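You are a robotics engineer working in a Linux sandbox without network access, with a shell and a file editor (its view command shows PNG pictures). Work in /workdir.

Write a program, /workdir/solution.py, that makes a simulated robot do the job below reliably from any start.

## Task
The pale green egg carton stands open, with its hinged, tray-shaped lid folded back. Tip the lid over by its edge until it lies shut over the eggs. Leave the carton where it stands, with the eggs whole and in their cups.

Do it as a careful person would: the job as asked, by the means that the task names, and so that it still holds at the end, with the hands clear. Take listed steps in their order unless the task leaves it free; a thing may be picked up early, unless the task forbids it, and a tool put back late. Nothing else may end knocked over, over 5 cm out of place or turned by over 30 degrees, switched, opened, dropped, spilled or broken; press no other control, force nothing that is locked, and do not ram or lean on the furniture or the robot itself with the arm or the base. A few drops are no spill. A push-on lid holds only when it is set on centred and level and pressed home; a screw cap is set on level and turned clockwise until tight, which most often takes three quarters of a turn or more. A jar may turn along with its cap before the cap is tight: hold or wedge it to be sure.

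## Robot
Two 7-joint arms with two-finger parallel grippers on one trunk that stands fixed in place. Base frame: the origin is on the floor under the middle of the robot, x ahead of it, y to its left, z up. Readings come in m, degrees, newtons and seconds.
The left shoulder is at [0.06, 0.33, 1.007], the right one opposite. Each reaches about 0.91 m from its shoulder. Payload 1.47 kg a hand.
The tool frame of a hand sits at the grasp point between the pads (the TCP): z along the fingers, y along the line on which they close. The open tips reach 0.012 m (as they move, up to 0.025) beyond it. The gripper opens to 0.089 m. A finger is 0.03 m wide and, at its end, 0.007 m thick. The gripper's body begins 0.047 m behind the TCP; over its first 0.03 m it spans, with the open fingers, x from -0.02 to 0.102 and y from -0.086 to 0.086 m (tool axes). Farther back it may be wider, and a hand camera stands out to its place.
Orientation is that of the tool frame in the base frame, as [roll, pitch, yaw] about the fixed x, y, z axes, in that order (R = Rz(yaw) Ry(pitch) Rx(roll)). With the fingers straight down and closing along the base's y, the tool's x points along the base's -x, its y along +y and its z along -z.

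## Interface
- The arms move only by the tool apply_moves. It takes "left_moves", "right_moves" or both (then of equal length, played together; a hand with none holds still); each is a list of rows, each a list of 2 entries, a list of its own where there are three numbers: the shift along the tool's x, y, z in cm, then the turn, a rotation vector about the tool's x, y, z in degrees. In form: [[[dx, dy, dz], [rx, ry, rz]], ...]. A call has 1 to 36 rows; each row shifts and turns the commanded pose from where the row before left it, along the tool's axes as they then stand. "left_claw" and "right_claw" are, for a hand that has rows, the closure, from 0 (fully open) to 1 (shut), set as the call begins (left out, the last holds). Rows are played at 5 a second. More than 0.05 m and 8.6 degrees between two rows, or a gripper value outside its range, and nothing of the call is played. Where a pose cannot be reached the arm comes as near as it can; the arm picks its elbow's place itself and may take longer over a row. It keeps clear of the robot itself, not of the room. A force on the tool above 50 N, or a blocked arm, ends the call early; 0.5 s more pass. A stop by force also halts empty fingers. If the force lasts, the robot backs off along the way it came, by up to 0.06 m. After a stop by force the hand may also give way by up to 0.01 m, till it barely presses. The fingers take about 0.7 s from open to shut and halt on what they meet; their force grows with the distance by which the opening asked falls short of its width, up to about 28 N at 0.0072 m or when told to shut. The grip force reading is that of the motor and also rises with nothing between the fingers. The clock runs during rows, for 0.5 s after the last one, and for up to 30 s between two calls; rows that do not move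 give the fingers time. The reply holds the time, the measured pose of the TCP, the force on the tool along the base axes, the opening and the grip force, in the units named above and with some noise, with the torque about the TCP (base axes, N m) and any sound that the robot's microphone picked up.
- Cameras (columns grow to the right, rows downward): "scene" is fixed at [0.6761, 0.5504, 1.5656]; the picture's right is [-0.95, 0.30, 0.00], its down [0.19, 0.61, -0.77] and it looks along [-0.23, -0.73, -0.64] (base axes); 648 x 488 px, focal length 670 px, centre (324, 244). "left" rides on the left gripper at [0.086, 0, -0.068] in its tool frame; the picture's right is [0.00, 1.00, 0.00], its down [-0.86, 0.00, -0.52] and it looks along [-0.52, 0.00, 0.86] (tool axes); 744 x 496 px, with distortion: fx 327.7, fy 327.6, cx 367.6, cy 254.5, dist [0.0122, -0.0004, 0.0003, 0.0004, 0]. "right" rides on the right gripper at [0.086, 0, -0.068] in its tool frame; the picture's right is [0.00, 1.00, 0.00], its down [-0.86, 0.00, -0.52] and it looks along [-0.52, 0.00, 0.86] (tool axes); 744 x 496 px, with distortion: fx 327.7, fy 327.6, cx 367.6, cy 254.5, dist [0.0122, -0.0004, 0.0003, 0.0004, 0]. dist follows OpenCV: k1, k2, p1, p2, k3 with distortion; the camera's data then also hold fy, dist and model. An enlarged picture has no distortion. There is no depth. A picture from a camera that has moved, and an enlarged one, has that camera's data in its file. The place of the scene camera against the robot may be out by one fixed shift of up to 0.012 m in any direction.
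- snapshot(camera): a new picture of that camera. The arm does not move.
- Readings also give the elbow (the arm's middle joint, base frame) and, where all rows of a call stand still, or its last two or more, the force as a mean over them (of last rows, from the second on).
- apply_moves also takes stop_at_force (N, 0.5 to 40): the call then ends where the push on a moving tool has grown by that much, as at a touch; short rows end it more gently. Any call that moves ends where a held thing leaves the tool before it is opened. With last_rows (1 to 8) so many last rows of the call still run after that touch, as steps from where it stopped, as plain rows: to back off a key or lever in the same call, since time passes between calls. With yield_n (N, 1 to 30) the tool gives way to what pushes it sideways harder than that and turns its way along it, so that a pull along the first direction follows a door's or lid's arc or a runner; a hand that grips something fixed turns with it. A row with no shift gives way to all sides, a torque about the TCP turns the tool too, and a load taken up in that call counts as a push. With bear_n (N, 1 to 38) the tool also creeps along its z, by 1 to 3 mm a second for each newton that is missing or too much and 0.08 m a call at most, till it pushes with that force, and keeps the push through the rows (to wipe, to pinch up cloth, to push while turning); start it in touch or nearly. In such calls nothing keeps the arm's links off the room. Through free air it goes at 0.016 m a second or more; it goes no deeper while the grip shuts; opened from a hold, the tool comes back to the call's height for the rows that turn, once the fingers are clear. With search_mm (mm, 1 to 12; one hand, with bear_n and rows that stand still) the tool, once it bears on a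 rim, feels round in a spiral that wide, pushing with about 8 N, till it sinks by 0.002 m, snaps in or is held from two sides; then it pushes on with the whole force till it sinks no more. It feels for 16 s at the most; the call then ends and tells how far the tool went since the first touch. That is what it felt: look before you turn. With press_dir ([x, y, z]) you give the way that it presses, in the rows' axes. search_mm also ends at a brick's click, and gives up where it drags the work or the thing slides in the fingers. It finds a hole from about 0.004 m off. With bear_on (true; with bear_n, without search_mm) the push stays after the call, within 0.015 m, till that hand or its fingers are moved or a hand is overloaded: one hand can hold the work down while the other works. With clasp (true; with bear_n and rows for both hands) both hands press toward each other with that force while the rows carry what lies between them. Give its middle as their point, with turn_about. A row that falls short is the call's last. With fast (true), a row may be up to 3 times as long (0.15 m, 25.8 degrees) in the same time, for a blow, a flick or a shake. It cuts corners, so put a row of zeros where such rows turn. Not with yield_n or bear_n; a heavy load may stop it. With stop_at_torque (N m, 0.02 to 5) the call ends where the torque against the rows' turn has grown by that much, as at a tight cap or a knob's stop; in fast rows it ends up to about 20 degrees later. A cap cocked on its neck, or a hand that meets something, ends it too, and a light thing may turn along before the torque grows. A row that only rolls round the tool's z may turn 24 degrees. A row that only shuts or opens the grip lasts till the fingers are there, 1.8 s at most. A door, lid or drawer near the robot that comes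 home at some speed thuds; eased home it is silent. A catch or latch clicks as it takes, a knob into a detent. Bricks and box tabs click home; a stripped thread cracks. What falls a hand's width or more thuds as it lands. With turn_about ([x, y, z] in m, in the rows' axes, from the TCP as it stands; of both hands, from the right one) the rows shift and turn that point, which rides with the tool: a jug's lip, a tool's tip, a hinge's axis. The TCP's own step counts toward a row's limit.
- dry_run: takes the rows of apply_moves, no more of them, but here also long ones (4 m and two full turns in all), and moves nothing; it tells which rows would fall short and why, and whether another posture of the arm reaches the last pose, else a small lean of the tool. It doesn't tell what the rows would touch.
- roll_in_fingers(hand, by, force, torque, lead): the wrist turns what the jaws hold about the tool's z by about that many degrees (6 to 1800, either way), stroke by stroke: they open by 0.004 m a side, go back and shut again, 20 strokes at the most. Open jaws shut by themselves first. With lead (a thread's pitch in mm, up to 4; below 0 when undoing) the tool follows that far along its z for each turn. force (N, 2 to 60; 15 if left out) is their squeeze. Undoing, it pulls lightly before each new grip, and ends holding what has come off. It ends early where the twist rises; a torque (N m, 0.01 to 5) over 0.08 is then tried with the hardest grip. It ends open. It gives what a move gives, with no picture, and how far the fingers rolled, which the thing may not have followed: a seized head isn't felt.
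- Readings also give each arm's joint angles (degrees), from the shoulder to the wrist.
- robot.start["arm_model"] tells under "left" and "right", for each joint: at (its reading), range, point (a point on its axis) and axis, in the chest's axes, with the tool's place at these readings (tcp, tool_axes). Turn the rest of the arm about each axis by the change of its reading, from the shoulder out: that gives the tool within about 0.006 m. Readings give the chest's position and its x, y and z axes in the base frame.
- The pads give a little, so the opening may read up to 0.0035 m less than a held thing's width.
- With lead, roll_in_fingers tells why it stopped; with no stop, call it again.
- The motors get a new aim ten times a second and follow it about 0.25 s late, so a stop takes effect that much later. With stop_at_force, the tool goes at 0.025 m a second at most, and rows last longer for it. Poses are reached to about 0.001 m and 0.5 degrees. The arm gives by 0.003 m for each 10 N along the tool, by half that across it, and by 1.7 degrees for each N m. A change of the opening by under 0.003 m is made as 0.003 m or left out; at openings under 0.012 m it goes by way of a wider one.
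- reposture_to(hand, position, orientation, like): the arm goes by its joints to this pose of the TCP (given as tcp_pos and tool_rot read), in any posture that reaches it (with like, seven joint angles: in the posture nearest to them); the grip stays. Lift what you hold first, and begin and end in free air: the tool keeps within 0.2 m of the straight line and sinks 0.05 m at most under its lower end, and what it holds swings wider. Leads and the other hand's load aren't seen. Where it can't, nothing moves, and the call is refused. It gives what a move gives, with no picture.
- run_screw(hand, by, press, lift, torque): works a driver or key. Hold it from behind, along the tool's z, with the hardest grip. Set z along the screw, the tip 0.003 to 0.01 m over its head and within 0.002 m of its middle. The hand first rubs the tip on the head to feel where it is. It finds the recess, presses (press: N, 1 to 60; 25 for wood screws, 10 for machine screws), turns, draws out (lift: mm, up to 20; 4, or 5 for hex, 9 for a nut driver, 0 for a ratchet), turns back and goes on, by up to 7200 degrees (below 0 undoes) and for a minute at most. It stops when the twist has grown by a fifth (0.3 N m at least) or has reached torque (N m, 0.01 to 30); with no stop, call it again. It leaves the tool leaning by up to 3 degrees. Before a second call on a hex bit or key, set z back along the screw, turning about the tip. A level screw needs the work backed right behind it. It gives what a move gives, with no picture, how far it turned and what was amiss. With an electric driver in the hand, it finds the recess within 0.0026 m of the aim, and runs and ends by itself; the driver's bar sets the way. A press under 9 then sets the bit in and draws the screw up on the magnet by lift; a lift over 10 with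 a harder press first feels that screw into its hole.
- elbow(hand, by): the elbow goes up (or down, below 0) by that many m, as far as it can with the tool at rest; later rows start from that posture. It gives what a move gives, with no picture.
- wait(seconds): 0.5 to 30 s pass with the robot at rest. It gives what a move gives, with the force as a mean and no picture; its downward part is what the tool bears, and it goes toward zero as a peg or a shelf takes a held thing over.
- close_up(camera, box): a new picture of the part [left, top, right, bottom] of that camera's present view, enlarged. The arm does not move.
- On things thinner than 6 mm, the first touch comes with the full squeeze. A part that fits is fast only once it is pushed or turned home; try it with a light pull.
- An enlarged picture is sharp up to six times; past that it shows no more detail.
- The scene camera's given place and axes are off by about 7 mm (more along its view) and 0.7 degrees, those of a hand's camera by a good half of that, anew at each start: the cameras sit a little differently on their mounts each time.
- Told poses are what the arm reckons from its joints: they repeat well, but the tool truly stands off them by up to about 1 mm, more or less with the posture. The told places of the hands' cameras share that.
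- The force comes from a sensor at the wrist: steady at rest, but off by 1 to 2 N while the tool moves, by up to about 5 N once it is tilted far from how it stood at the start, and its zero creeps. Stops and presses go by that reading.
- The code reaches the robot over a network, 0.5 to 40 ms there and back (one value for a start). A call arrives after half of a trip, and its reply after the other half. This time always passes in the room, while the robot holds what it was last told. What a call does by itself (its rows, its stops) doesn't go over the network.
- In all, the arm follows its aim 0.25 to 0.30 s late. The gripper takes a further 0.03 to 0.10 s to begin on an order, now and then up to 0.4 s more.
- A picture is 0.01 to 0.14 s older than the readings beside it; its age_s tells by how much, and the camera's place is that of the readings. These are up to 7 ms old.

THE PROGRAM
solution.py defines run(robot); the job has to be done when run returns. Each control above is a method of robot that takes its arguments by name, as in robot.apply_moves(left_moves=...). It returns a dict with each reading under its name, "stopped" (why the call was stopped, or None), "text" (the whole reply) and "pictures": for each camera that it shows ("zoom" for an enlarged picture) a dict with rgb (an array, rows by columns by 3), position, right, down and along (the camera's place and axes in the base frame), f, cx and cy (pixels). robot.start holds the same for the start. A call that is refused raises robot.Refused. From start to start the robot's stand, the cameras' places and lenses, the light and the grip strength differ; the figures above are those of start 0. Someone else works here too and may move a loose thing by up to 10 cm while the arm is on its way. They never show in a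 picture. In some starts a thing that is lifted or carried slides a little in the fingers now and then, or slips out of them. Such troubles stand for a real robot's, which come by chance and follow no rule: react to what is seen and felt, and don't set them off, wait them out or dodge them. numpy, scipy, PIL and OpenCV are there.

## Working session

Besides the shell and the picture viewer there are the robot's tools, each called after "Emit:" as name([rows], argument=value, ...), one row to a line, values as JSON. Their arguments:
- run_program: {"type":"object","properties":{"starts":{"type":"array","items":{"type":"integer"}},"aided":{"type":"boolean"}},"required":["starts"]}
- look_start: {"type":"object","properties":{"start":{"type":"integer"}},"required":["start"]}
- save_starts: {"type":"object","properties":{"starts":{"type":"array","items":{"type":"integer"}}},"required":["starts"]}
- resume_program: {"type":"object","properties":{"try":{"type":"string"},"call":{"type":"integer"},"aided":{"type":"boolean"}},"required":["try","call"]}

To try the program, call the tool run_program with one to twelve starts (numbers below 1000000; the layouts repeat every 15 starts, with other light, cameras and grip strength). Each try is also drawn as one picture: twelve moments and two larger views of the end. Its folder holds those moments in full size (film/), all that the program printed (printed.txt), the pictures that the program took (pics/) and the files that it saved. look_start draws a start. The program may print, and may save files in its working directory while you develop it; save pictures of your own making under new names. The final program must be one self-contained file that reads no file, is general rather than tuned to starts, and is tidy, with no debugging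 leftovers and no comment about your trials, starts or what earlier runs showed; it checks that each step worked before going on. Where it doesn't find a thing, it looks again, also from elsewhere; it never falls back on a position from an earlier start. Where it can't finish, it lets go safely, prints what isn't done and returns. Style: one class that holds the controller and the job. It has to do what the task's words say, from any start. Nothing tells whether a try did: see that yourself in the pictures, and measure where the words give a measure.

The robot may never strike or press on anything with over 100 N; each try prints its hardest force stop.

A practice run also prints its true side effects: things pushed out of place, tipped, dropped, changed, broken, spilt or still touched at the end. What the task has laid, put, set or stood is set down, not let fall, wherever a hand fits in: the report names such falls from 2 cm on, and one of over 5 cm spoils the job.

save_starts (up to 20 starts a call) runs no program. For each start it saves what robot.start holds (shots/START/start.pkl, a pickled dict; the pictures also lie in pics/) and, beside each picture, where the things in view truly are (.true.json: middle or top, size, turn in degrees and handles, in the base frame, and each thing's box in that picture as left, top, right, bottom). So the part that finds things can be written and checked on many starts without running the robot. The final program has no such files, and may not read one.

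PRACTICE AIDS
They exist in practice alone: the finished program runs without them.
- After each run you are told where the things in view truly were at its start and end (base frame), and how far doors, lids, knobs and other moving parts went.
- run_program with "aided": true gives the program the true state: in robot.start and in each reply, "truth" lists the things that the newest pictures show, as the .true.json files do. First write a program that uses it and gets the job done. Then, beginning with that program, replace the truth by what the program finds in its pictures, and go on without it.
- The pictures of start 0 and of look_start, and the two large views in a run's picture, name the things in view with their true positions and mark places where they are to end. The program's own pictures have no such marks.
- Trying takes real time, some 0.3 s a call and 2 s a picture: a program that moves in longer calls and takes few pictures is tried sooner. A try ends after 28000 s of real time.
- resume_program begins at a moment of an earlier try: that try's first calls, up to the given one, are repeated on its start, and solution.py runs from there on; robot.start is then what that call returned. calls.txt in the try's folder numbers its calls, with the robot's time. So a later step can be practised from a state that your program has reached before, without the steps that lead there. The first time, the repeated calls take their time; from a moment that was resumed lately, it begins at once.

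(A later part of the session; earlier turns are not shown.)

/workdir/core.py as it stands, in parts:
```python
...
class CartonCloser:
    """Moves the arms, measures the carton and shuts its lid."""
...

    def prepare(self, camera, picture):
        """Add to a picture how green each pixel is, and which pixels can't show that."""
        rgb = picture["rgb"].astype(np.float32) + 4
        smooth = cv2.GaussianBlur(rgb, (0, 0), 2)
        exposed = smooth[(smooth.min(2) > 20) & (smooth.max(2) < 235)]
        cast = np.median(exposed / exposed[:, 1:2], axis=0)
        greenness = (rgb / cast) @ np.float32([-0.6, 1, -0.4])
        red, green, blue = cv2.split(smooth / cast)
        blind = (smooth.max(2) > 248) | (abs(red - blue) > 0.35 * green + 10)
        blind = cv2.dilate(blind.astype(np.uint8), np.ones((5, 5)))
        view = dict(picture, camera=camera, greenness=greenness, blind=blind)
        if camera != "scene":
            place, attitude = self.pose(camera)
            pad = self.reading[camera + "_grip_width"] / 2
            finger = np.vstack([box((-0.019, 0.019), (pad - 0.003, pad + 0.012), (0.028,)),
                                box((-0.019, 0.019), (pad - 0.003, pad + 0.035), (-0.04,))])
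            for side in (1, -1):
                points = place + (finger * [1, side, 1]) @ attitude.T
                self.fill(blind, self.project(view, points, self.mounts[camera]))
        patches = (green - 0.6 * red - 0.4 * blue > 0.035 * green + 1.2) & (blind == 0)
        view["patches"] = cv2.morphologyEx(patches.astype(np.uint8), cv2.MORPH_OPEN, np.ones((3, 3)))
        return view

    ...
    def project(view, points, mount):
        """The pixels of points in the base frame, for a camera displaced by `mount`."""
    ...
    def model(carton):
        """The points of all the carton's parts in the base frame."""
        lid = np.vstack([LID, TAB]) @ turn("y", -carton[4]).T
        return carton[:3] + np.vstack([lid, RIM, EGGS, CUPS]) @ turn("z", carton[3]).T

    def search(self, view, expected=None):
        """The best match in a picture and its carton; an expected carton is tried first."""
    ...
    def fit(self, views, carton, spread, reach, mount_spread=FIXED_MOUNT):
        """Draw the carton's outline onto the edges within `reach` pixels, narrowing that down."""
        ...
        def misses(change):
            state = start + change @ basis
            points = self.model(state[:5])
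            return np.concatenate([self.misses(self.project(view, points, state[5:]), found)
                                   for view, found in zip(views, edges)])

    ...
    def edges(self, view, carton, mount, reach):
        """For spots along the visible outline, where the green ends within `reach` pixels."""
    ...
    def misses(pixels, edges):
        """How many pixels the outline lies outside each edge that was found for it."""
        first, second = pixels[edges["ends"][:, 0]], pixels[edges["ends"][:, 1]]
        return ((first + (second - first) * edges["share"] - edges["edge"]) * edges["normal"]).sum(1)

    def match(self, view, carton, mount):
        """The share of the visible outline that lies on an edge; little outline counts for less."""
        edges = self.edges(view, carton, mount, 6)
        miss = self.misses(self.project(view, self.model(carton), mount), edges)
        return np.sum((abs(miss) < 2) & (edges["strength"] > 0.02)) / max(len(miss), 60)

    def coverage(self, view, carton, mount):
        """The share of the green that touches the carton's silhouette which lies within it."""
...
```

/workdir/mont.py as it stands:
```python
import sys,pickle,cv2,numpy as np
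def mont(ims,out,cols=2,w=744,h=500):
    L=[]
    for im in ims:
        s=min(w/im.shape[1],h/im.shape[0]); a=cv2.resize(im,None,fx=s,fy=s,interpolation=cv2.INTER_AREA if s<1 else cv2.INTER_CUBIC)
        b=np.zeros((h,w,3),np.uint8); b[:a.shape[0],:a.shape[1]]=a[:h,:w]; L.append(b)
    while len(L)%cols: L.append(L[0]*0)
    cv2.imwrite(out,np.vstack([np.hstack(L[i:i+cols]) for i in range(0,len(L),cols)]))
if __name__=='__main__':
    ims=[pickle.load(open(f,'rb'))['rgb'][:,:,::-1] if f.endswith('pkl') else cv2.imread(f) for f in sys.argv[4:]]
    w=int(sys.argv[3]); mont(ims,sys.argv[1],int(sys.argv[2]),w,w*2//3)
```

View /workdir/view/s.jpg

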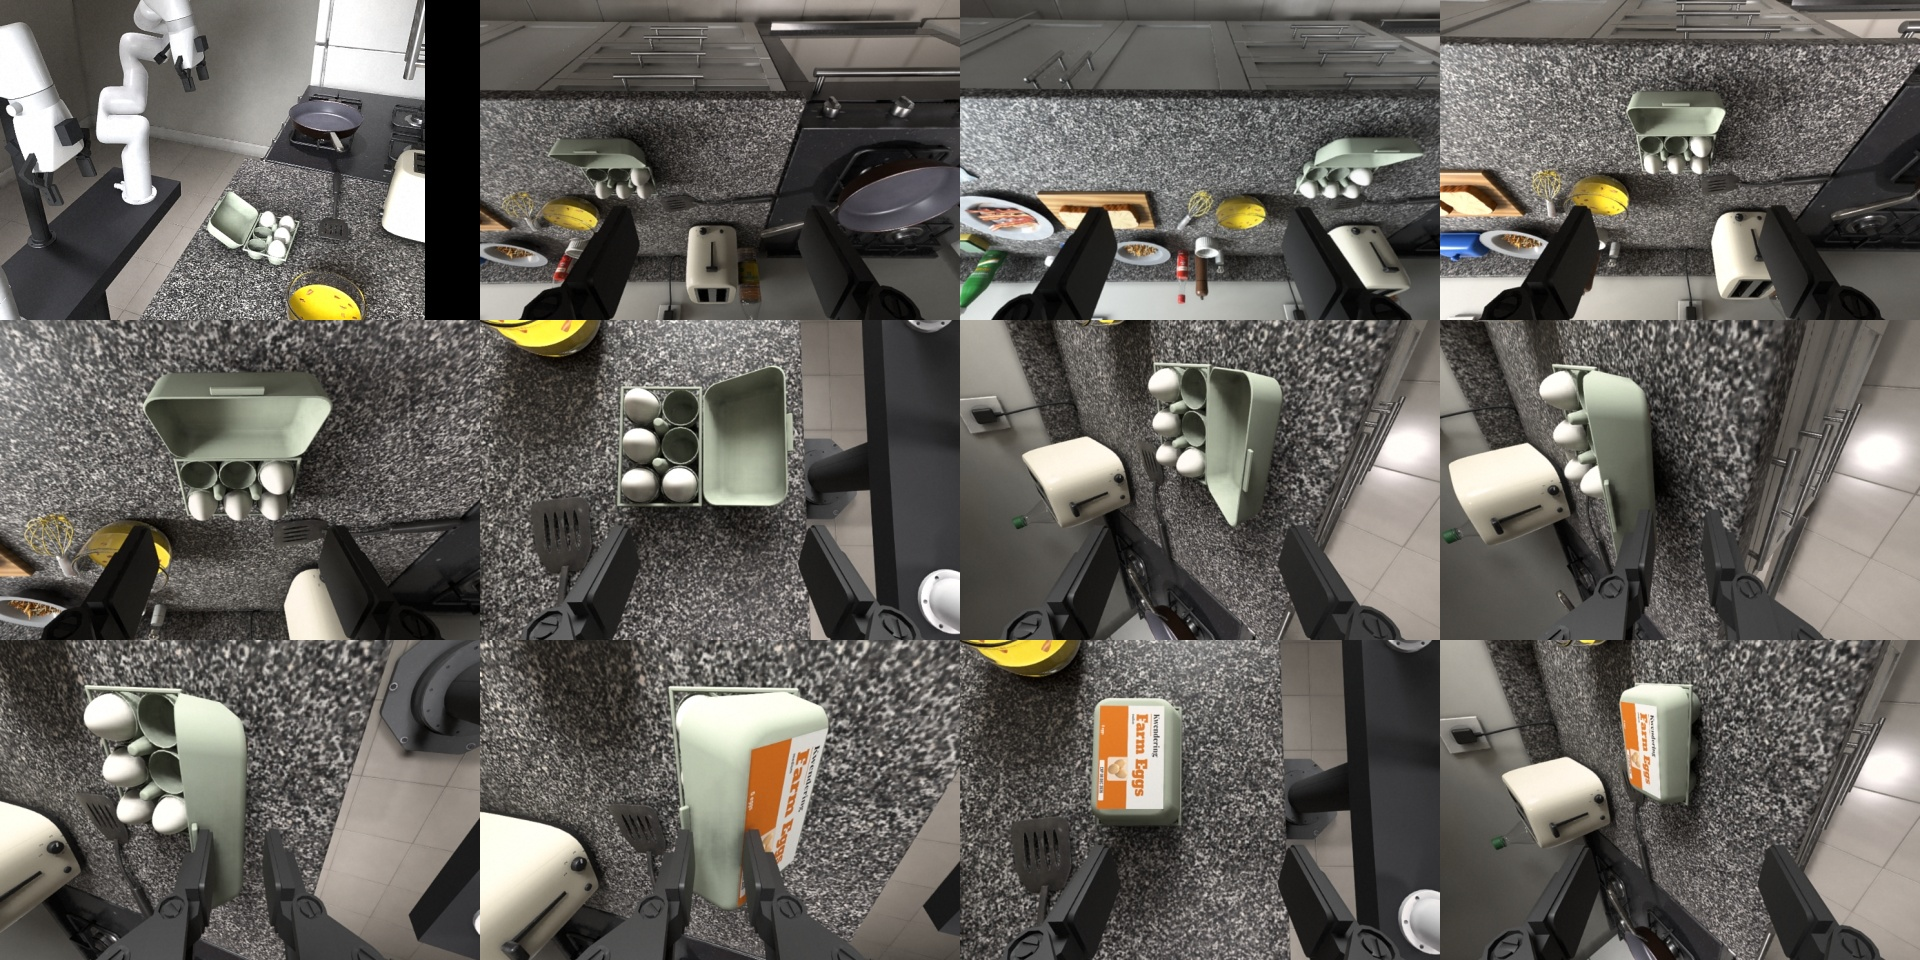

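```bash
cd /workdir && cat core.py harness.txt > solution.py
```

```text
(no output)
```

Emit:
run_program(starts=[118,114,11,14,8,103,110,117], aided=true)

```text
start 118: the program ran to its end; ended at 49 s after 28 calls; force stops 0; side effects: none; picture: runs/014_start118/film.png
truly, at the start (base frame, m): egg carton lid middle [0.509, 0.0, 0.951], turned to 150.0 degrees (shut 0.0, open 150.0); egg middle [0.645, -0.051, 0.944], turned 90.0 degrees; egg middle [0.595, 0.05, 0.944], turned -120.0 degrees; egg carton middle [0.62, 0.0, 0.927], turned 90.0 degrees; egg middle [0.645, 0.0, 0.944], turned 140.0 degrees; egg middle [0.645, 0.05, 0.944], turned -170.0 degrees
truly, at the end (base frame, m): egg carton lid middle [0.62, 0.0, 0.969], turned to -0.0 degrees (shut 0.0, open 150.0)
truly, parts that move: egg carton lid turns from 0 (shut) to 150 (open) degrees: 150 at the start, -0 to 150 on the way, -0 at the end; top drawer slides from 0 (shut) to 630 (open) mm: 0 at the start, 0 to 0 on the way, 0 at the end; toaster browning dial turns from 0 (shut) to 250 (open) degrees: 100 at the start, 100 to 100 on the way, 100 at the end; toaster cancel button slides from 0 (shut) to 2 (open) mm: -0 at the start, -0 to -0 on the way, -0 at the end; toaster lever slides from 0 (shut) to 76 (open) mm: -0 at the start, -0 to -0 on the way, -0 at the end; second drawer slides from 0 (shut) to 630 (open) mm: 0 at the start, 0 to 0 on the way, 0 at the end
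s0.87 l0.84 r0.65 l0.96 l0.95 l0.97 l0.95 survey [-0.4, 0.6, -0.7] yaw 0.0 lid 149.8 (true 150.0) mount [ 3.1  0.2  8.4 -0.   0.2  0.2]
 track 150 True [-1.2, 0.2, -0.7] yaw 0.2 lid 149.6 (true 150.0)
 track 120 True [-1.2, 0.4, -0.7] yaw -0.1 lid 121.3 (true 121.7)
 track 55 True [-0.6, 0.7, -0.7] yaw -0.3 lid 56.2 (true 56.3)
l1.00 l0.85 survey [-0.5, 0.2, -0.9] yaw -0.0 lid 0.5 (true -0.0) mount [3.2 0.1 8.8 0.  0.2 0.3]
Done: the lid lies shut (measured 0.5 degrees).
clicked True pitch 15 t 49.3

start 114: the program ran to its end; ended at 47 s after 28 calls; force stops 0; side effects: none; picture: runs/014_start114/film.png
truly, at the start (base frame, m): egg carton lid middle [0.559, 0.05, 0.951], turned to 150.0 degrees (shut 0.0, open 150.0); egg middle [0.645, 0.1, 0.944], turned -120.0 degrees
truly, at the end (base frame, m): egg carton lid middle [0.671, 0.05, 0.969], turned to -0.0 degrees (shut 0.0, open 150.0)
truly, parts that move: egg carton lid turns from 0 (shut) to 150 (open) degrees: 150 at the start, -0 to 150 on the way, -0 at the end; top drawer slides from 0 (shut) to 630 (open) mm: 0 at the start, 0 to 0 on the way, 0 at the end; toaster browning dial turns from 0 (shut) to 250 (open) degrees: 100 at the start, 100 to 100 on the way, 100 at the end; toaster cancel button slides from 0 (shut) to 2 (open) mm: -0 at the start, -0 to -0 on the way, -0 at the end; toaster lever slides from 0 (shut) to 76 (open) mm: -0 at the start, -0 to -0 on the way, -0 at the end; second drawer slides from 0 (shut) to 630 (open) mm: 0 at the start, 0 to 0 on the way, 0 at the end
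s0.86 l0.83 r0.97 l1.00 l1.00 l1.00 l1.00 survey [-0.2, -0.2, -0.3] yaw 0.0 lid 149.9 (true 150.0) mount [ 3.   1.7 -3.9 -0.  -0.2  0.2]
 track 150 True [0.6, -0.1, -0.3] yaw -0.1 lid 149.9 (true 150.0)
 track 120 True [-0.2, -0.3, -0.3] yaw -0.0 lid 116.9 (true 116.7)
 track 55 True [-0.4, -0.5, -0.3] yaw 0.1 lid 56.1 (true 56.1)
l1.00 l0.86 survey [-0.4, -0.5, 0.1] yaw 0.2 lid 0.3 (true -0.0) mount [ 3.1  1.6 -4.1  0.  -0.2  0.1]
Done: the lid lies shut (measured 0.3 degrees).
clicked True pitch 15 t 46.9

start 11: the program ran to its end; ended at 49 s after 28 calls; force stops 0; side effects: none; picture: runs/014_start11/film.png
truly, at the start (base frame, m): egg carton lid middle [0.509, 0.0, 0.951], turned to 150.0 degrees (shut 0.0, open 150.0); egg middle [0.595, 0.05, 0.944], turned -120.0 degrees; egg middle [0.645, 0.05, 0.944], turned -170.0 degrees; egg carton middle [0.62, 0.0, 0.927], turned 90.0 degrees; egg middle [0.645, -0.051, 0.944], turned 90.0 degrees; egg middle [0.645, 0.0, 0.944], turned 140.0 degrees
truly, at the end (base frame, m): egg carton lid middle [0.62, 0.0, 0.969], turned to -0.0 degrees (shut 0.0, open 150.0)
truly, parts that move: egg carton lid turns from 0 (shut) to 150 (open) degrees: 150 at the start, -0 to 150 on the way, -0 at the end; top drawer slides from 0 (shut) to 630 (open) mm: 0 at the start, 0 to 0 on the way, 0 at the end; toaster browning dial turns from 0 (shut) to 250 (open) degrees: 100 at the start, 100 to 100 on the way, 100 at the end; toaster cancel button slides from 0 (shut) to 2 (open) mm: -0 at the start, -0 to -0 on the way, -0 at the end; toaster lever slides from 0 (shut) to 76 (open) mm: -0 at the start, -0 to -0 on the way, -0 at the end; second drawer slides from 0 (shut) to 630 (open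) mm: 0 at the start, 0 to 0 on the way, 0 at the end
s0.99 l0.84 r1.00 l0.99 l0.98 l1.00 l1.00 survey [-0.0, -0.2, -0.8] yaw -0.0 lid 150.0 (true 150.0) mount [ 0.8  1.7  1.  -0.  -0.3 -0.1]
 track 150 True [-1.6, -0.3, -0.8] yaw 0.3 lid 149.2 (true 150.0)
 track 120 True [-0.6, 0.0, -0.8] yaw 0.3 lid 121.2 (true 121.7)
 track 55 True [-0.4, -0.1, -0.8] yaw 0.3 lid 55.7 (true 55.8)
l1.00 l0.85 survey [0.7, 0.3, -0.8] yaw 0.1 lid 0.2 (true -0.0) mount [ 0.3  2.1  1.  -0.1 -0.3 -0.1]
Done: the lid lies shut (measured 0.2 degrees).
clicked True pitch 15 t 49.2

start 14: the program ran to its end; ended at 74 s after 44 calls; force stops 0; side effects: none; picture: runs/014_start14/film.png
truly, at the start (base frame, m): egg carton lid middle [0.509, 0.0, 0.951], turned to 150.0 degrees (shut 0.0, open 150.0); egg middle [0.645, -0.051, 0.944], turned 90.0 degrees; egg middle [0.595, 0.051, 0.944], turned -120.0 degrees; egg carton middle [0.62, 0.0, 0.927], turned 90.0 degrees; egg middle [0.645, 0.0, 0.944], turned 140.0 degrees
truly, at the end (base frame, m): egg carton lid middle [0.62, 0.0, 0.969], turned to -0.0 degrees (shut 0.0, open 150.0)
truly, parts that move: egg carton lid turns from 0 (shut) to 150 (open) degrees: 150 at the start, -0 to 150 on the way, -0 at the end; top drawer slides from 0 (shut) to 630 (open) mm: 0 at the start, 0 to 0 on the way, 0 at the end; toaster browning dial turns from 0 (shut) to 250 (open) degrees: 100 at the start, 100 to 100 on the way, 100 at the end; toaster cancel button slides from 0 (shut) to 2 (open) mm: -0 at the start, -0 to -0 on the way, -0 at the end; toaster lever slides from 0 (shut) to 76 (open) mm: -0 at the start, -0 to -0 on the way, -0 at the end; second drawer slides from 0 (shut) to 630 (open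) mm: 0 at the start, 0 to 0 on the way, 0 at the end
s0.51 l0.83 r0.58 l0.88 l0.87 l0.91 l0.85 survey [-0.9, 1.2, 0.1] yaw 0.0 lid 149.7 (true 150.0) mount [ 0.2 -0.2  3.8  0.3 -0.  -0.1]
 track 150 True [-6.4, 1.3, 0.1] yaw 0.2 lid 147.3 (true 150.0)
The carton is not where it was; measuring it again.
l0.92 l0.77 survey [0.9, 1.7, 0.1] yaw -0.1 lid 149.5 (true 150.0) mount [-1.4  1.   4.2  0.5 -0.  -0.1]
 track 149 True [-4.1, 2.1, 0.1] yaw -0.1 lid 146.7 (true 150.0)
The carton is not where it was; measuring it again.
l0.90 l0.83 survey [0.8, 1.2, 0.4] yaw -0.2 lid 149.4 (true 150.0) mount [-1.4  1.   4.1  0.6 -0.1 -0. ]
 track 149 True [-0.0, 0.9, 0.4] yaw 0.1 lid 148.6 (true 150.0)
 track 120 True [2.5, 1.7, 0.4] yaw 0.1 lid 120.6 (true 120.6)
 track 55 True [1.9, 1.5, 0.4] yaw 0.0 lid 57.2 (true 55.0)
l0.84  move short left None [-172.6   67.1   16.5]
l0.96 survey [1.6, 0.7, 1.6] yaw -0.0 lid -0.6 (true -0.0) mount [-2.   0.5  4.4  0.4 -0.1  0. ]
Done: the lid lies shut (measured -0.6 degrees).
clicked True pitch 15 t 73.6

start 8: the program ran to its end; ended at 48 s after 28 calls; force stops 0; side effects: none; picture: runs/014_start8/film.png
truly, at the start (base frame, m): egg carton lid middle [0.509, 0.0, 0.951], turned to 150.0 degrees (shut 0.0, open 150.0); egg middle [0.595, 0.05, 0.944], turned -120.0 degrees; egg middle [0.645, -0.051, 0.944], turned 90.0 degrees; egg carton middle [0.62, 0.0, 0.927], turned 90.0 degrees; egg middle [0.645, 0.0, 0.944], turned 140.0 degrees; egg middle [0.645, 0.05, 0.944], turned -170.0 degrees
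truly, at the end (base frame, m): egg carton lid middle [0.621, 0.0, 0.969], turned to -0.0 degrees (shut 0.0, open 150.0)
truly, parts that move: egg carton lid turns from 0 (shut) to 150 (open) degrees: 150 at the start, -0 to 150 on the way, -0 at the end; top drawer slides from 0 (shut) to 630 (open) mm: 0 at the start, 0 to 0 on the way, 0 at the end; toaster browning dial turns from 0 (shut) to 250 (open) degrees: 100 at the start, 100 to 100 on the way, 100 at the end; toaster cancel button slides from 0 (shut) to 2 (open) mm: -0 at the start, -0 to -0 on the way, -0 at the end; toaster lever slides from 0 (shut) to 76 (open) mm: -0 at the start, -0 to -0 on the way, -0 at the end; second drawer slides from 0 (shut) to 630 (open) mm: 0 at the start, 0 to 0 on the way, 0 at the end
s0.89 l0.92 r1.00 l0.99 l0.99 l1.00 l0.94 survey [1.1, -1.0, 0.0] yaw -0.3 lid 150.1 (true 150.0) mount [-1.  -3.5  7.7 -0.  -0.3  0. ]
 track 150 True [0.5, -1.4, 0.0] yaw -0.5 lid 149.4 (true 150.0)
 track 120 True [0.6, -0.8, 0.0] yaw -0.4 lid 120.4 (true 121.2)
 track 55 True [1.3, 0.1, 0.0] yaw -0.3 lid 55.6 (true 55.7)
l0.99 l0.89 survey [1.7, -0.5, -0.3] yaw -0.1 lid 0.5 (true -0.0) mount [-1.2 -3.4  7.8 -0.1 -0.3 -0. ]
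Done: the lid lies shut (measured 0.5 degrees).
clicked True pitch 15 t 48.1

start 103: the program ran to its end; ended at 75 s after 45 calls; force stops 0; side effects: none; picture: runs/014_start103/film.png
truly, at the start (base frame, m): egg carton lid middle [0.509, 0.0, 0.951], turned to 150.0 degrees (shut 0.0, open 150.0); egg middle [0.595, 0.05, 0.944], turned -120.0 degrees; egg middle [0.645, 0.05, 0.944], turned -170.0 degrees; egg middle [0.645, -0.051, 0.944], turned 90.0 degrees; egg carton middle [0.62, 0.0, 0.927], turned 90.0 degrees; egg middle [0.645, 0.0, 0.944], turned 140.0 degrees
truly, at the end (base frame, m): egg carton lid middle [0.62, 0.0, 0.969], turned to -0.0 degrees (shut 0.0, open 150.0)
truly, parts that move: egg carton lid turns from 0 (shut) to 150 (open) degrees: 150 at the start, -0 to 150 on the way, -0 at the end; top drawer slides from 0 (shut) to 630 (open) mm: 0 at the start, 0 to 0 on the way, 0 at the end; toaster browning dial turns from 0 (shut) to 250 (open) degrees: 100 at the start, 100 to 100 on the way, 100 at the end; toaster cancel button slides from 0 (shut) to 2 (open) mm: -0 at the start, -0 to -0 on the way, -0 at the end; toaster lever slides from 0 (shut) to 76 (open) mm: -0 at the start, -0 to -0 on the way, -0 at the end
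s1.00 l0.89 r0.82 l0.91 l0.98 l1.00 l0.83 survey [-0.7, 0.1, -0.3] yaw 0.1 lid 150.2 (true 150.0) mount [-2.4  2.3 -1.6  0.3 -0.1 -0.1]
 track 150 True [-1.3, -0.3, -0.3] yaw 0.8 lid 149.9 (true 150.0)
 track 120 True [-0.8, 0.2, -0.3] yaw 0.2 lid 121.0 (true 121.1)
 track 55 True [-1.0, -0.3, -0.3] yaw 0.2 lid 56.3 (true 56.1)
l0.89 l0.55 s0.98 l0.38 r0.25 l0.53 r0.98 The views of the carton disagree; looking again.
r0.91 r0.97 r0.98 survey [2.2, -0.8, 0.1] yaw 0.3 lid 1.0 (true -0.0) mount [-1.7 -0.4  1.1  0.1  0.1 -0.1]
Done: the lid lies shut (measured 1.0 degrees).
clicked True pitch 15 t 74.9

start 110: the program ran to its end; ended at 50 s after 28 calls; force stops 0; side effects: none; picture: runs/014_start110/film.png
truly, at the start (base frame, m): egg carton lid middle [0.509, 0.0, 0.951], turned to 150.0 degrees (shut 0.0, open 150.0); egg middle [0.595, 0.051, 0.944], turned -120.0 degrees
truly, at the end (base frame, m): egg carton lid middle [0.621, 0.0, 0.969], turned to -0.0 degrees (shut 0.0, open 150.0)
truly, parts that move: egg carton lid turns from 0 (shut) to 150 (open) degrees: 150 at the start, -0 to 150 on the way, -0 at the end; top drawer slides from 0 (shut) to 630 (open) mm: 0 at the start, 0 to 0 on the way, 0 at the end; toaster browning dial turns from 0 (shut) to 250 (open) degrees: 100 at the start, 100 to 100 on the way, 100 at the end; toaster cancel button slides from 0 (shut) to 2 (open) mm: -0 at the start, -0 to -0 on the way, -0 at the end; toaster lever slides from 0 (shut) to 76 (open) mm: -0 at the start, -0 to -0 on the way, -0 at the end; second drawer slides from 0 (shut) to 630 (open) mm: 0 at the start, 0 to 0 on the way, 0 at the end
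s1.00 l0.84 r1.00 l1.00 l1.00 l1.00 l0.99 survey [-0.2, -0.3, -0.5] yaw 0.2 lid 150.0 (true 150.0) mount [ 0.8  1.8 -1.9 -0.1  0.  -0. ]
 track 150 True [0.5, 0.5, -0.5] yaw 0.5 lid 150.0 (true 150.0)
 track 120 True [-0.4, 0.2, -0.5] yaw 0.7 lid 118.6 (true 118.7)
 track 55 True [-1.0, 0.3, -0.5] yaw 0.9 lid 56.0 (true 55.9)
l0.99 l0.78 survey [-2.0, 0.1, -1.7] yaw 0.7 lid -0.6 (true -0.0) mount [ 1.7  0.9 -0.8 -0.2  0.1  0.2]
Done: the lid lies shut (measured -0.6 degrees).
clicked True pitch 15 t 49.8

start 117: the program ran to its end; ended at 49 s after 28 calls; force stops 0; side effects: none; picture: runs/014_start117/film.png
truly, at the start (base frame, m): egg carton lid middle [0.509, 0.05, 0.951], turned to 150.0 degrees (shut 0.0, open 150.0); egg middle [0.595, 0.1, 0.944], turned -120.0 degrees; egg middle [0.645, 0.1, 0.944], turned -170.0 degrees; egg carton middle [0.62, 0.05, 0.927], turned 90.0 degrees; egg middle [0.645, 0.05, 0.944], turned 140.0 degrees
truly, at the end (base frame, m): egg carton lid middle [0.62, 0.05, 0.969], turned to -0.0 degrees (shut 0.0, open 150.0)
truly, parts that move: egg carton lid turns from 0 (shut) to 150 (open) degrees: 150 at the start, -0 to 150 on the way, -0 at the end; top drawer slides from 0 (shut) to 630 (open) mm: 0 at the start, 0 to 0 on the way, 0 at the end; toaster browning dial turns from 0 (shut) to 250 (open) degrees: 100 at the start, 100 to 100 on the way, 100 at the end; toaster cancel button slides from 0 (shut) to 2 (open) mm: -0 at the start, -0 to -0 on the way, -0 at the end; toaster lever slides from 0 (shut) to 76 (open) mm: -0 at the start, -0 to -0 on the way, -0 at the end
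s0.84 l0.94 r1.00 l0.99 l0.98 l1.00 l0.99 survey [0.3, 0.3, 0.1] yaw 0.0 lid 150.3 (true 150.0) mount [ 4.4 -0.3  8.2 -0.2  0.2 -0.1]
 track 150 True [-0.3, 0.4, 0.1] yaw 0.0 lid 149.8 (true 150.0)
 track 120 True [-0.3, 0.4, 0.0] yaw 0.4 lid 120.9 (true 121.2)
 track 55 True [-0.4, 0.5, 0.0] yaw 0.4 lid 55.5 (true 56.0)
l1.00 l0.80 survey [106.4, 0.5, 0.0] yaw -179.9 lid 0.2 (true -0.0) mount [ 4.5 -0.3  8.6 -0.2  0.2 -0.1]
Done: the lid lies shut (measured 0.2 degrees).
clicked True pitch 15 t 48.6
```

```bash
cd /workdir && cat > t7.py <<'EOF'
import pickle,sys,types,numpy as np,cv2
import core as S
from mont import mont
def load(run):
    return pickle.load(open(f'runs/{run}/log.pkl','rb'))
def view_of(e):
    c=S.CartonCloser(types.SimpleNamespace(start=e['reading'])); c.mounts[e['camera']]=e['mount']; c.carton=e['carton']
    return c,c.prepare(e['camera'],e['pic'])
def true_of(e):
    return np.r_[e['true']['pivot'],0,e['true']['now']]
def draw(c,v,k,mount,label):
    im=np.ascontiguousarray(v['rgb'][:,:,::-1]).copy()
    g=cv2.GaussianBlur(v['greenness'],(0,0),1)
    gm=cv2.applyColorMap(np.uint8(np.clip((g+5)/25,0,1)*255),cv2.COLORMAP_TURBO)
    gm[v['blind']>0]//=3
    e=c.edges(v,k,mount,6); px=c.project(v,c.model(k),mount); miss=c.misses(px,e)
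    for p,m,s in zip(e['edge'],miss,e['strength']):
        col=(0,255,0) if abs(m)<2 and s>0.02 else ((0,0,255) if s>0.02 else (255,0,255))
        cv2.circle(im,tuple(np.int32(p.round())),1,col,-1)
    cv2.putText(im,label,(10,25),0,0.8,(0,255,255),2)
    return im,gm
if __name__=='__main__':
    ims=[];gms=[]
    for a in sys.argv[1:]:
        run,idx=a.split(':'); L=load(run)
        for i in map(int,idx.split(',')):
            e=L[i]; c,v=view_of(e); mt=L[-1]['mount'] if L[-1]['camera']==e['camera'] else e['mount']
            k,_=c.fit([v],true_of(e),(.003,.003,.003,1,1),4); 
            im,gm=draw(c,v,k,e['mount'],f"{run} #{i} m{c.match(v,k,e['mount']):.2f} c{c.coverage(v,k,e['mount']):.2f}")
            ims.append(im); gms.append(gm)
    mont(ims+gms,'view/s.jpg',len(ims),min(744,1950//len(ims)),min(744,1950//len(ims))*2//3)
EOF
python3 t7.py 014_start14:6,7 014_start103:11
```

```text
(no output)
```

View /workdir/view/s.jpg

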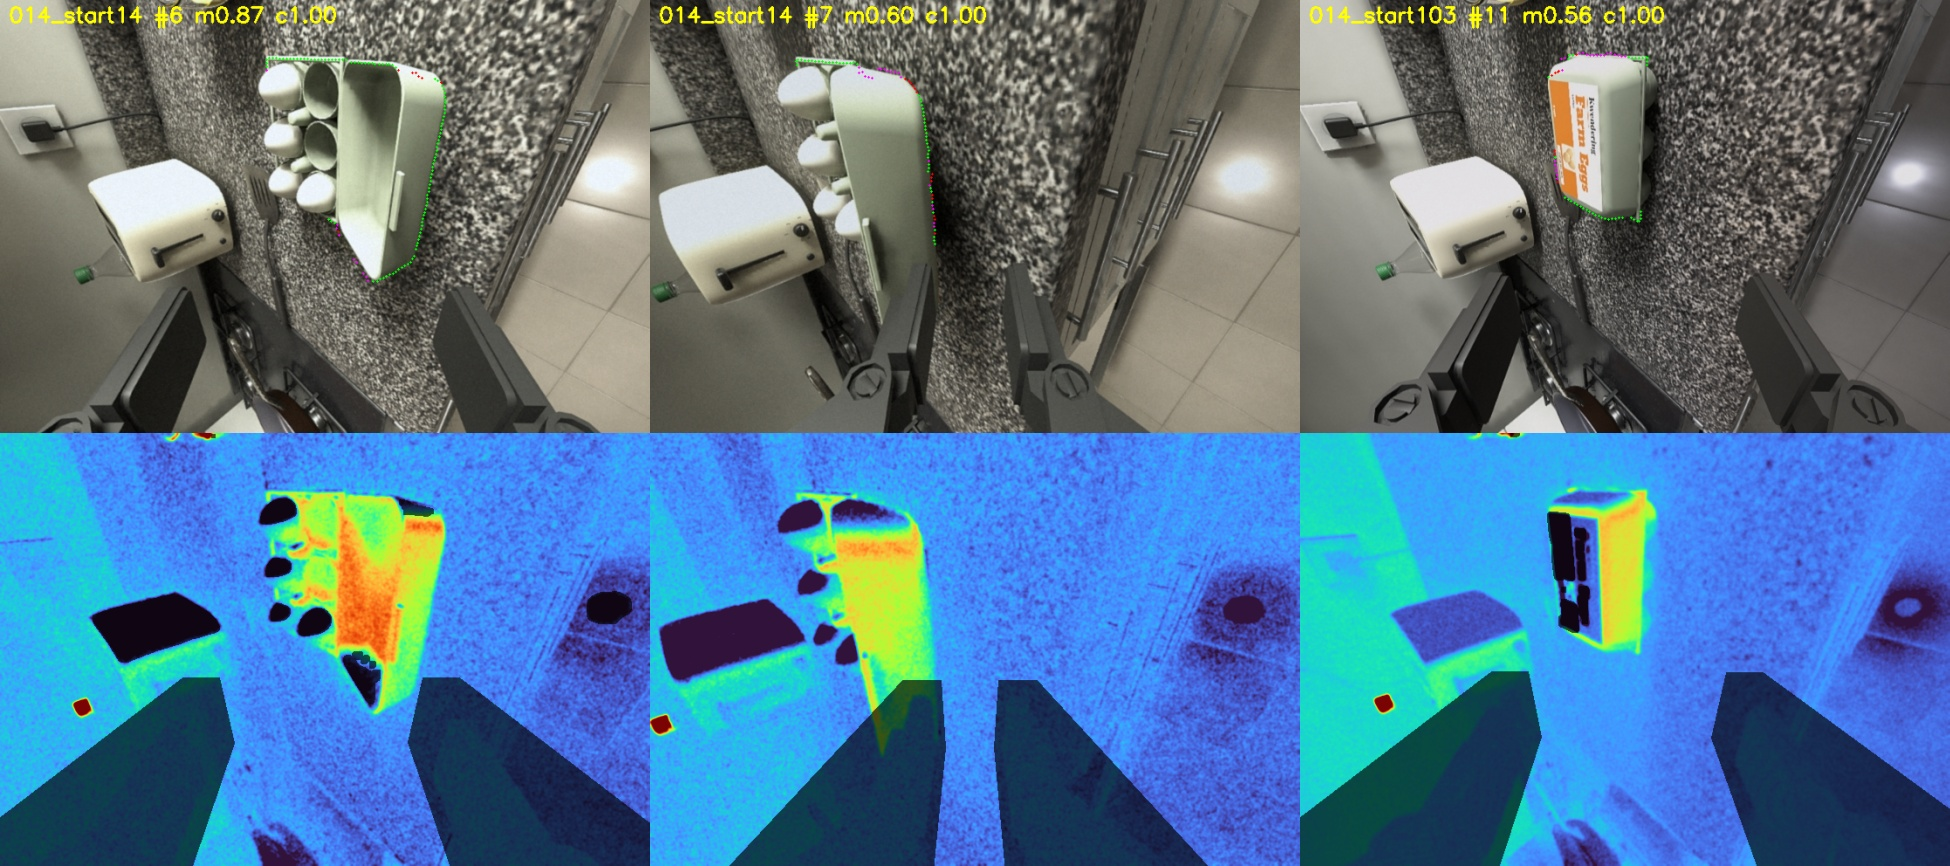

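```bash
cd /workdir && cat > t8.py <<'EOF'
from t7 import *
import glob
for run,i in (('014_start14',7),('014_start103',11),('014_start14',6)):
    e=load(run)[i]; rgb=cv2.GaussianBlur(e['pic']['rgb'].astype(np.float32),(0,0),1)
    print(run,i)
    x={7:245,11:340,6:470}[i]
    for y in range(62,125,6): print('  ',y,rgb[y,x].round(),end='')
    print(); print(' toaster',rgb[215,150].round(), 'pct',np.percentile(rgb.reshape(-1,3),[99,99.9,100],axis=0).round().tolist())
for d in sorted(glob.glob('runs/01[34]_*')):
    L=load(d[5:]); print(d[5:],[int(cv2.GaussianBlur(e['pic']['rgb'],(0,0),2).min(2).max()) for e in L])
EOF
python3 t8.py
```

```text
014_start14 7
   62 [97. 95. 85.]   68 [72. 73. 62.]   74 [75. 75. 64.]   80 [213. 220. 222.]   86 [216. 223. 227.]   92 [217. 225. 225.]   98 [216. 223. 222.]   104 [217. 224. 216.]   110 [215. 223. 209.]   116 [211. 220. 200.]   122 [205. 215. 188.]
 toaster [215. 221. 228.] pct [[217.0, 223.0, 229.0], [218.0, 225.0, 231.0], [220.0, 227.0, 233.0]]
014_start103 11
   62 [108. 108. 103.]   68 [222. 221. 222.]   74 [223. 221. 224.]   80 [224. 222. 221.]   86 [219. 220. 210.]   92 [206. 211. 194.]   98 [208. 210. 200.]   104 [211. 211. 205.]   110 [218. 219. 214.]   116 [217. 217. 214.]   122 [217. 217. 214.]
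 toaster [226. 224. 227.] pct [[226.0, 224.0, 227.0], [230.0, 225.0, 228.0], [236.0, 226.0, 229.0]]
014_start14 6
   62 [97. 97. 88.]   68 [63. 63. 55.]   74 [109. 110. 100.]   80 [236. 243. 245.]   86 [238. 246. 239.]   92 [237. 245. 228.]   98 [225. 235. 207.]   104 [208. 219. 187.]   110 [184. 195. 165.]   116 [158. 166. 141.]   122 [146. 154. 129.]
 toaster [234. 242. 249.] pct [[236.0, 244.0, 250.0], [238.0, 245.0, 251.0], [240.0, 247.0, 253.0]]
013_start0 [248, 252, 255, 239, 245, 254, 243, 252, 255, 250, 245, 255]
013_start102 [255, 229, 252, 255, 245, 255, 249, 252, 254, 255, 235, 247]
014_start103 [253, 242, 225, 229, 220, 231, 247, 230, 251, 245, 232, 226, 254, 234, 237, 244, 244, 248, 241, 245]
014_start11 [248, 236, 255, 254, 232, 255, 243, 255, 255, 254, 254, 250]
014_start110 [226, 254, 247, 255, 242, 255, 251, 245, 244, 242, 239, 245]
014_start114 [255, 255, 246, 254, 253, 251, 249, 251, 251, 255, 212, 250]
014_start117 [247, 255, 255, 255, 254, 252, 254, 255, 255, 255, 235, 255]
014_start118 [252, 234, 252, 254, 255, 255, 255, 235, 245, 251, 254, 253]
014_start14 [255, 227, 249, 244, 231, 227, 239, 219, 224, 207, 243, 237, 238, 236, 225, 232, 228, 252]
014_start8 [254, 252, 254, 251, 248, 254, 255, 243, 218, 245, 252, 254]
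```

```bash
cd /workdir && cp core.py v2.py && python3 - <<'EOF'
s=open('core.py').read()
a=s.index("    def prepare(self"); b=s.index("        if camera != \"scene\":")
s=s[:a]+'''    def prepare(self, camera, picture):
        """Add to a picture how green each pixel is, and which pixels can't show that."""
        rgb = picture["rgb"].astype(np.float32) + 4
        smooth = cv2.GaussianBlur(rgb, (0, 0), 2)
        white = smooth[..., 1].max()
        exposed = smooth[(smooth.min(2) > 20) & (smooth[..., 1] < 0.9 * white)]
        cast = np.median(exposed / exposed[:, 1:2], axis=0)
        greenness = (rgb / cast) @ np.float32([-0.6, 1, -0.4])
        # Glare bleaches the carton; there its brightness stands in for its colour.
        glare = cv2.dilate(np.uint8(smooth[..., 1] > 0.93 * white), np.ones((11, 11))) > 0
        greenness[glare] = np.maximum(greenness, 16 * rgb[..., 1] / white - 6)[glare]
        red, green, blue = cv2.split(smooth / cast)
        blind = cv2.dilate(np.uint8(abs(red - blue) > 0.35 * green + 10), np.ones((5, 5)))
        view = dict(picture, camera=camera, greenness=greenness, blind=blind)
'''+s[b:]
open('core.py','w').write(s)
EOF
cat > t9.py <<'EOF'
import os; os.environ['OMP_NUM_THREADS']='1'
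import pickle,sys,types,numpy as np,cv2,glob,importlib
from multiprocessing import Pool
S=importlib.import_module(sys.argv[1])
np.set_printoptions(precision=1,suppress=True,linewidth=220)
def f(run):
    L=pickle.load(open(f'{run}/log.pkl','rb')); c=S.CartonCloser(types.SimpleNamespace(start=L[0]['reading']))
    def V(e): c.reading=e['reading']; return c.prepare(e['camera'],e['pic'])
    def T(e): return np.r_[e['true']['pivot'],0,e['true']['now']]
    def E(k,e): return ((k-T(e))*[1e3,1e3,1e3,1,1])
    o=f'{run[5:]:14s}'
    o+=' '.join(f'{c.search(V(e))[0]:.2f}' for e in L[:4])
    vs=[V(e) for e in L[4:7]]
    k,m=c.fit(vs,T(L[4])+[.002,.002,.003,1,1],S.ANYWHERE,24,S.LOOSE_MOUNT); c.mounts['left']=m
    o+=' | '+' '.join(f'{c.match(v,k,m):.2f}' for v in vs)+' '+str(E(k,L[4])); ek=E(k,L[4])
    for e in L[7:]:
        if e['camera']!='left': continue
        v=V(e); t=T(e); near=e['reading']['left_grip_width']<0.05
        if near:
            sp=(.01,.01,0,5,0 if t[4]>149 else 10)
            kk,_=c.fit([v],np.r_[k[:4],k[4] if t[4]>149 else t[4]+2],sp,24)
            o+=f' t{t[4]:.0f}:{c.match(v,kk,m):.2f}/{np.linalg.norm(kk[:2]-k[:2])*1e3:.1f}/{kk[4]-t[4]:.1f}'
        elif t[4]<1:
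            kk,_=c.fit([v],np.r_[k[:4],0],S.ANYWHERE,24)
            o+=f' z:{c.match(v,kk,m)*c.coverage(v,kk,m):.2f}/{kk[4]:.1f}'
    return o,ek
with Pool(2) as p:
    R=p.map(f,[r for g in sys.argv[2:] for r in sorted(glob.glob('runs/'+g))])
for o,_ in R: print(o)
E=np.array([e for _,e in R]); print('mean',E.mean(0).round(2).tolist(),'std',E.std(0).round(2).tolist(),'max',abs(E).max(0))
EOF
python3 t9.py v2 '01[34]_*'; python3 t9.py core '01[34]_*'
```

```text
013_start0    1.00 0.92 0.67 1.00 | 1.00 1.00 1.00 [-0.3 -0.1 -0.5 -0.2 -0.2] t150:1.00/0.7/-0.2 t121:0.99/0.6/-0.9 t57:0.99/0.6/-0.2 z:1.00/0.4 z:0.80/0.0
013_start102  0.45 0.91 1.00 0.99 | 0.99 1.00 1.00 [-0.4  0.2 -0.4  0.1 -0.2] t150:0.99/0.2/-0.2 t121:0.99/0.6/-0.2 t55:0.98/1.2/0.0 z:0.99/0.4 z:0.86/0.3
014_start103  1.00 0.89 0.82 0.91 | 0.98 0.99 0.84 [-0.7  0.1 -0.3  0.1  0.2] t150:0.59/0.3/0.2 t121:0.97/0.2/-0.1 t56:0.93/0.5/0.2 z:0.91/-1.0 z:0.45/-3.3 z:0.28/-1.0 z:0.27/-0.8
014_start11   0.99 0.84 1.00 0.99 | 0.99 1.00 0.99 [-0.  -0.2 -0.8 -0.   0. ] t150:0.87/0.5/0.0 t122:0.99/0.6/-0.5 t56:0.94/0.4/-0.1 z:1.00/0.4 z:0.85/-0.0
014_start110  1.00 0.84 1.00 0.60 | 1.00 1.00 0.99 [-0.2 -0.3 -0.5  0.2 -0. ] t150:0.82/1.0/-0.0 t119:0.99/0.5/-0.1 t56:0.96/0.4/0.1 z:1.00/-0.2 z:0.78/-0.1
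014_start114  0.86 0.83 0.97 1.00 | 1.00 1.00 1.00 [-0.2 -0.2 -0.3  0.  -0.1] t150:0.89/0.8/-0.1 t117:1.00/0.1/0.2 t56:0.98/0.4/-0.0 z:1.00/0.5 z:0.86/-0.2
014_start117  0.84 0.94 1.00 0.99 | 0.99 1.00 0.99 [0.3 0.3 0.1 0.  0.3] t150:0.81/0.6/0.3 t121:0.98/0.6/-0.3 t56:0.95/0.9/-0.7 z:1.00/0.1 z:0.80/0.2
014_start118  0.87 0.84 0.65 0.96 | 0.96 0.98 0.98 [-0.4  0.6 -0.7  0.  -0.2] t150:0.86/0.5/-0.2 t122:1.00/0.8/-0.4 t56:0.96/0.2/-0.1 z:1.00/1.1 z:0.85/-0.7
014_start14   0.51 0.83 0.58 0.88 | 0.89 0.88 0.84 [-0.9  1.2  0.1  0.  -0.3] t150:0.63/0.6/-0.3 t150:0.80/1.4/-0.3 t150:0.76/1.1/-0.3 t121:0.82/1.4/-0.1 t55:0.84/1.0/1.9 z:0.73/1.8 z:0.94/-1.0
014_start8    0.89 0.92 1.00 0.99 | 0.96 1.00 0.95 [ 1.1 -1.   0.  -0.3  0.1] t150:0.91/1.3/0.1 t121:0.95/0.5/-0.8 t56:0.83/1.1/-0.1 z:0.99/0.8 z:0.89/-0.0
mean [-0.18, 0.06, -0.33, -0.01, -0.05] std [0.53, 0.54, 0.3, 0.15, 0.2] max [1.1 1.2 0.8 0.3 0.3]
013_start0    1.00 0.92 0.97 1.00 | 1.00 1.00 1.00 [-0.4 -0.1 -0.4 -0.2 -0.2] t150:1.00/0.6/-0.2 t121:0.99/0.7/-0.9 t57:0.98/0.5/-0.2 z:1.00/0.3 z:0.92/-0.7
013_start102  0.88 0.91 1.00 1.00 | 0.99 1.00 1.00 [-0.4  0.2 -0.5  0.1 -0.3] t150:0.99/0.2/-0.3 t121:0.99/0.5/-0.2 t55:0.94/1.1/0.1 z:1.00/0.8 z:0.89/0.3
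014_start103  1.00 0.89 0.90 0.99 | 1.00 1.00 1.00 [-0.5 -0.1 -0.4  0.2  0.3] t150:0.78/0.9/0.3 t121:0.99/0.6/-0.4 t56:0.93/0.2/0.7 z:0.99/0.6 z:0.90/-0.1 z:0.28/-0.8 z:0.30/-0.5
014_start11   0.98 0.84 1.00 0.99 | 0.99 1.00 1.00 [-0.  -0.2 -0.8 -0.   0. ] t150:0.89/0.4/0.0 t122:0.99/0.6/-0.5 t56:0.94/0.4/-0.1 z:1.00/0.5 z:0.85/-0.2
014_start110  1.00 0.84 1.00 0.61 | 1.00 1.00 0.99 [-0.2 -0.3 -0.6  0.2 -0. ] t150:0.82/1.0/-0.0 t119:0.99/0.5/-0.1 t56:0.96/0.5/0.1 z:0.99/1.0 z:0.84/-0.1
014_start114  0.86 0.83 0.97 1.00 | 1.00 1.00 1.00 [-0.2 -0.2 -0.3  0.  -0.2] t150:0.89/0.8/-0.2 t117:1.00/0.1/0.2 t56:0.98/0.4/-0.0 z:1.00/0.5 z:0.86/-0.2
014_start117  0.84 0.94 1.00 1.00 | 0.99 1.00 0.99 [0.3 0.3 0.  0.  0.3] t150:0.81/0.6/0.3 t121:0.98/0.6/-0.3 t56:0.95/0.9/-0.7 z:1.00/0.1 z:0.84/-0.1
014_start118  0.87 0.84 0.98 0.98 | 0.99 1.00 1.00 [-0.3  0.4 -0.7  0.1 -0.2] t150:0.88/0.6/-0.2 t122:0.98/0.9/-0.5 t56:0.89/0.4/-0.1 z:0.98/0.8 z:0.85/-0.6
014_start14   0.91 0.83 0.98 0.99 | 0.97 0.99 0.91 [-0.8  0.9  0.1  0.2  0. ] t150:0.88/1.6/0.0 t150:0.91/2.1/0.0 t150:0.96/2.0/0.0 t121:0.97/0.9/-0.4 t55:0.81/1.0/2.8 z:0.94/0.1 z:0.99/-0.6
014_start8    0.89 0.92 1.00 0.99 | 0.96 1.00 0.95 [ 1.1 -1.   0.  -0.3  0.1] t150:0.93/1.3/0.1 t121:0.95/0.5/-0.8 t56:0.83/1.1/-0.1 z:0.99/0.8 z:0.89/-0.0
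mean [-0.13, -0.0, -0.36, 0.03, -0.01] std [0.48, 0.47, 0.31, 0.17, 0.19] max [1.1 1.  0.8 0.3 0.3]
```

```bash
cd /workdir && sed -i 's/    gm\[v\[.blind.\]>0\]\/\/=3/    gm[v["blind"]>0]\/\/=3; cv2.drawContours(gm,cv2.findContours(v["patches"],cv2.RETR_LIST,cv2.CHAIN_APPROX_NONE)[0],-1,(255,255,255),1)/' t7.py && python3 t7.py 014_start110:3 014_start103:13,15
```

```text
(no output)
```

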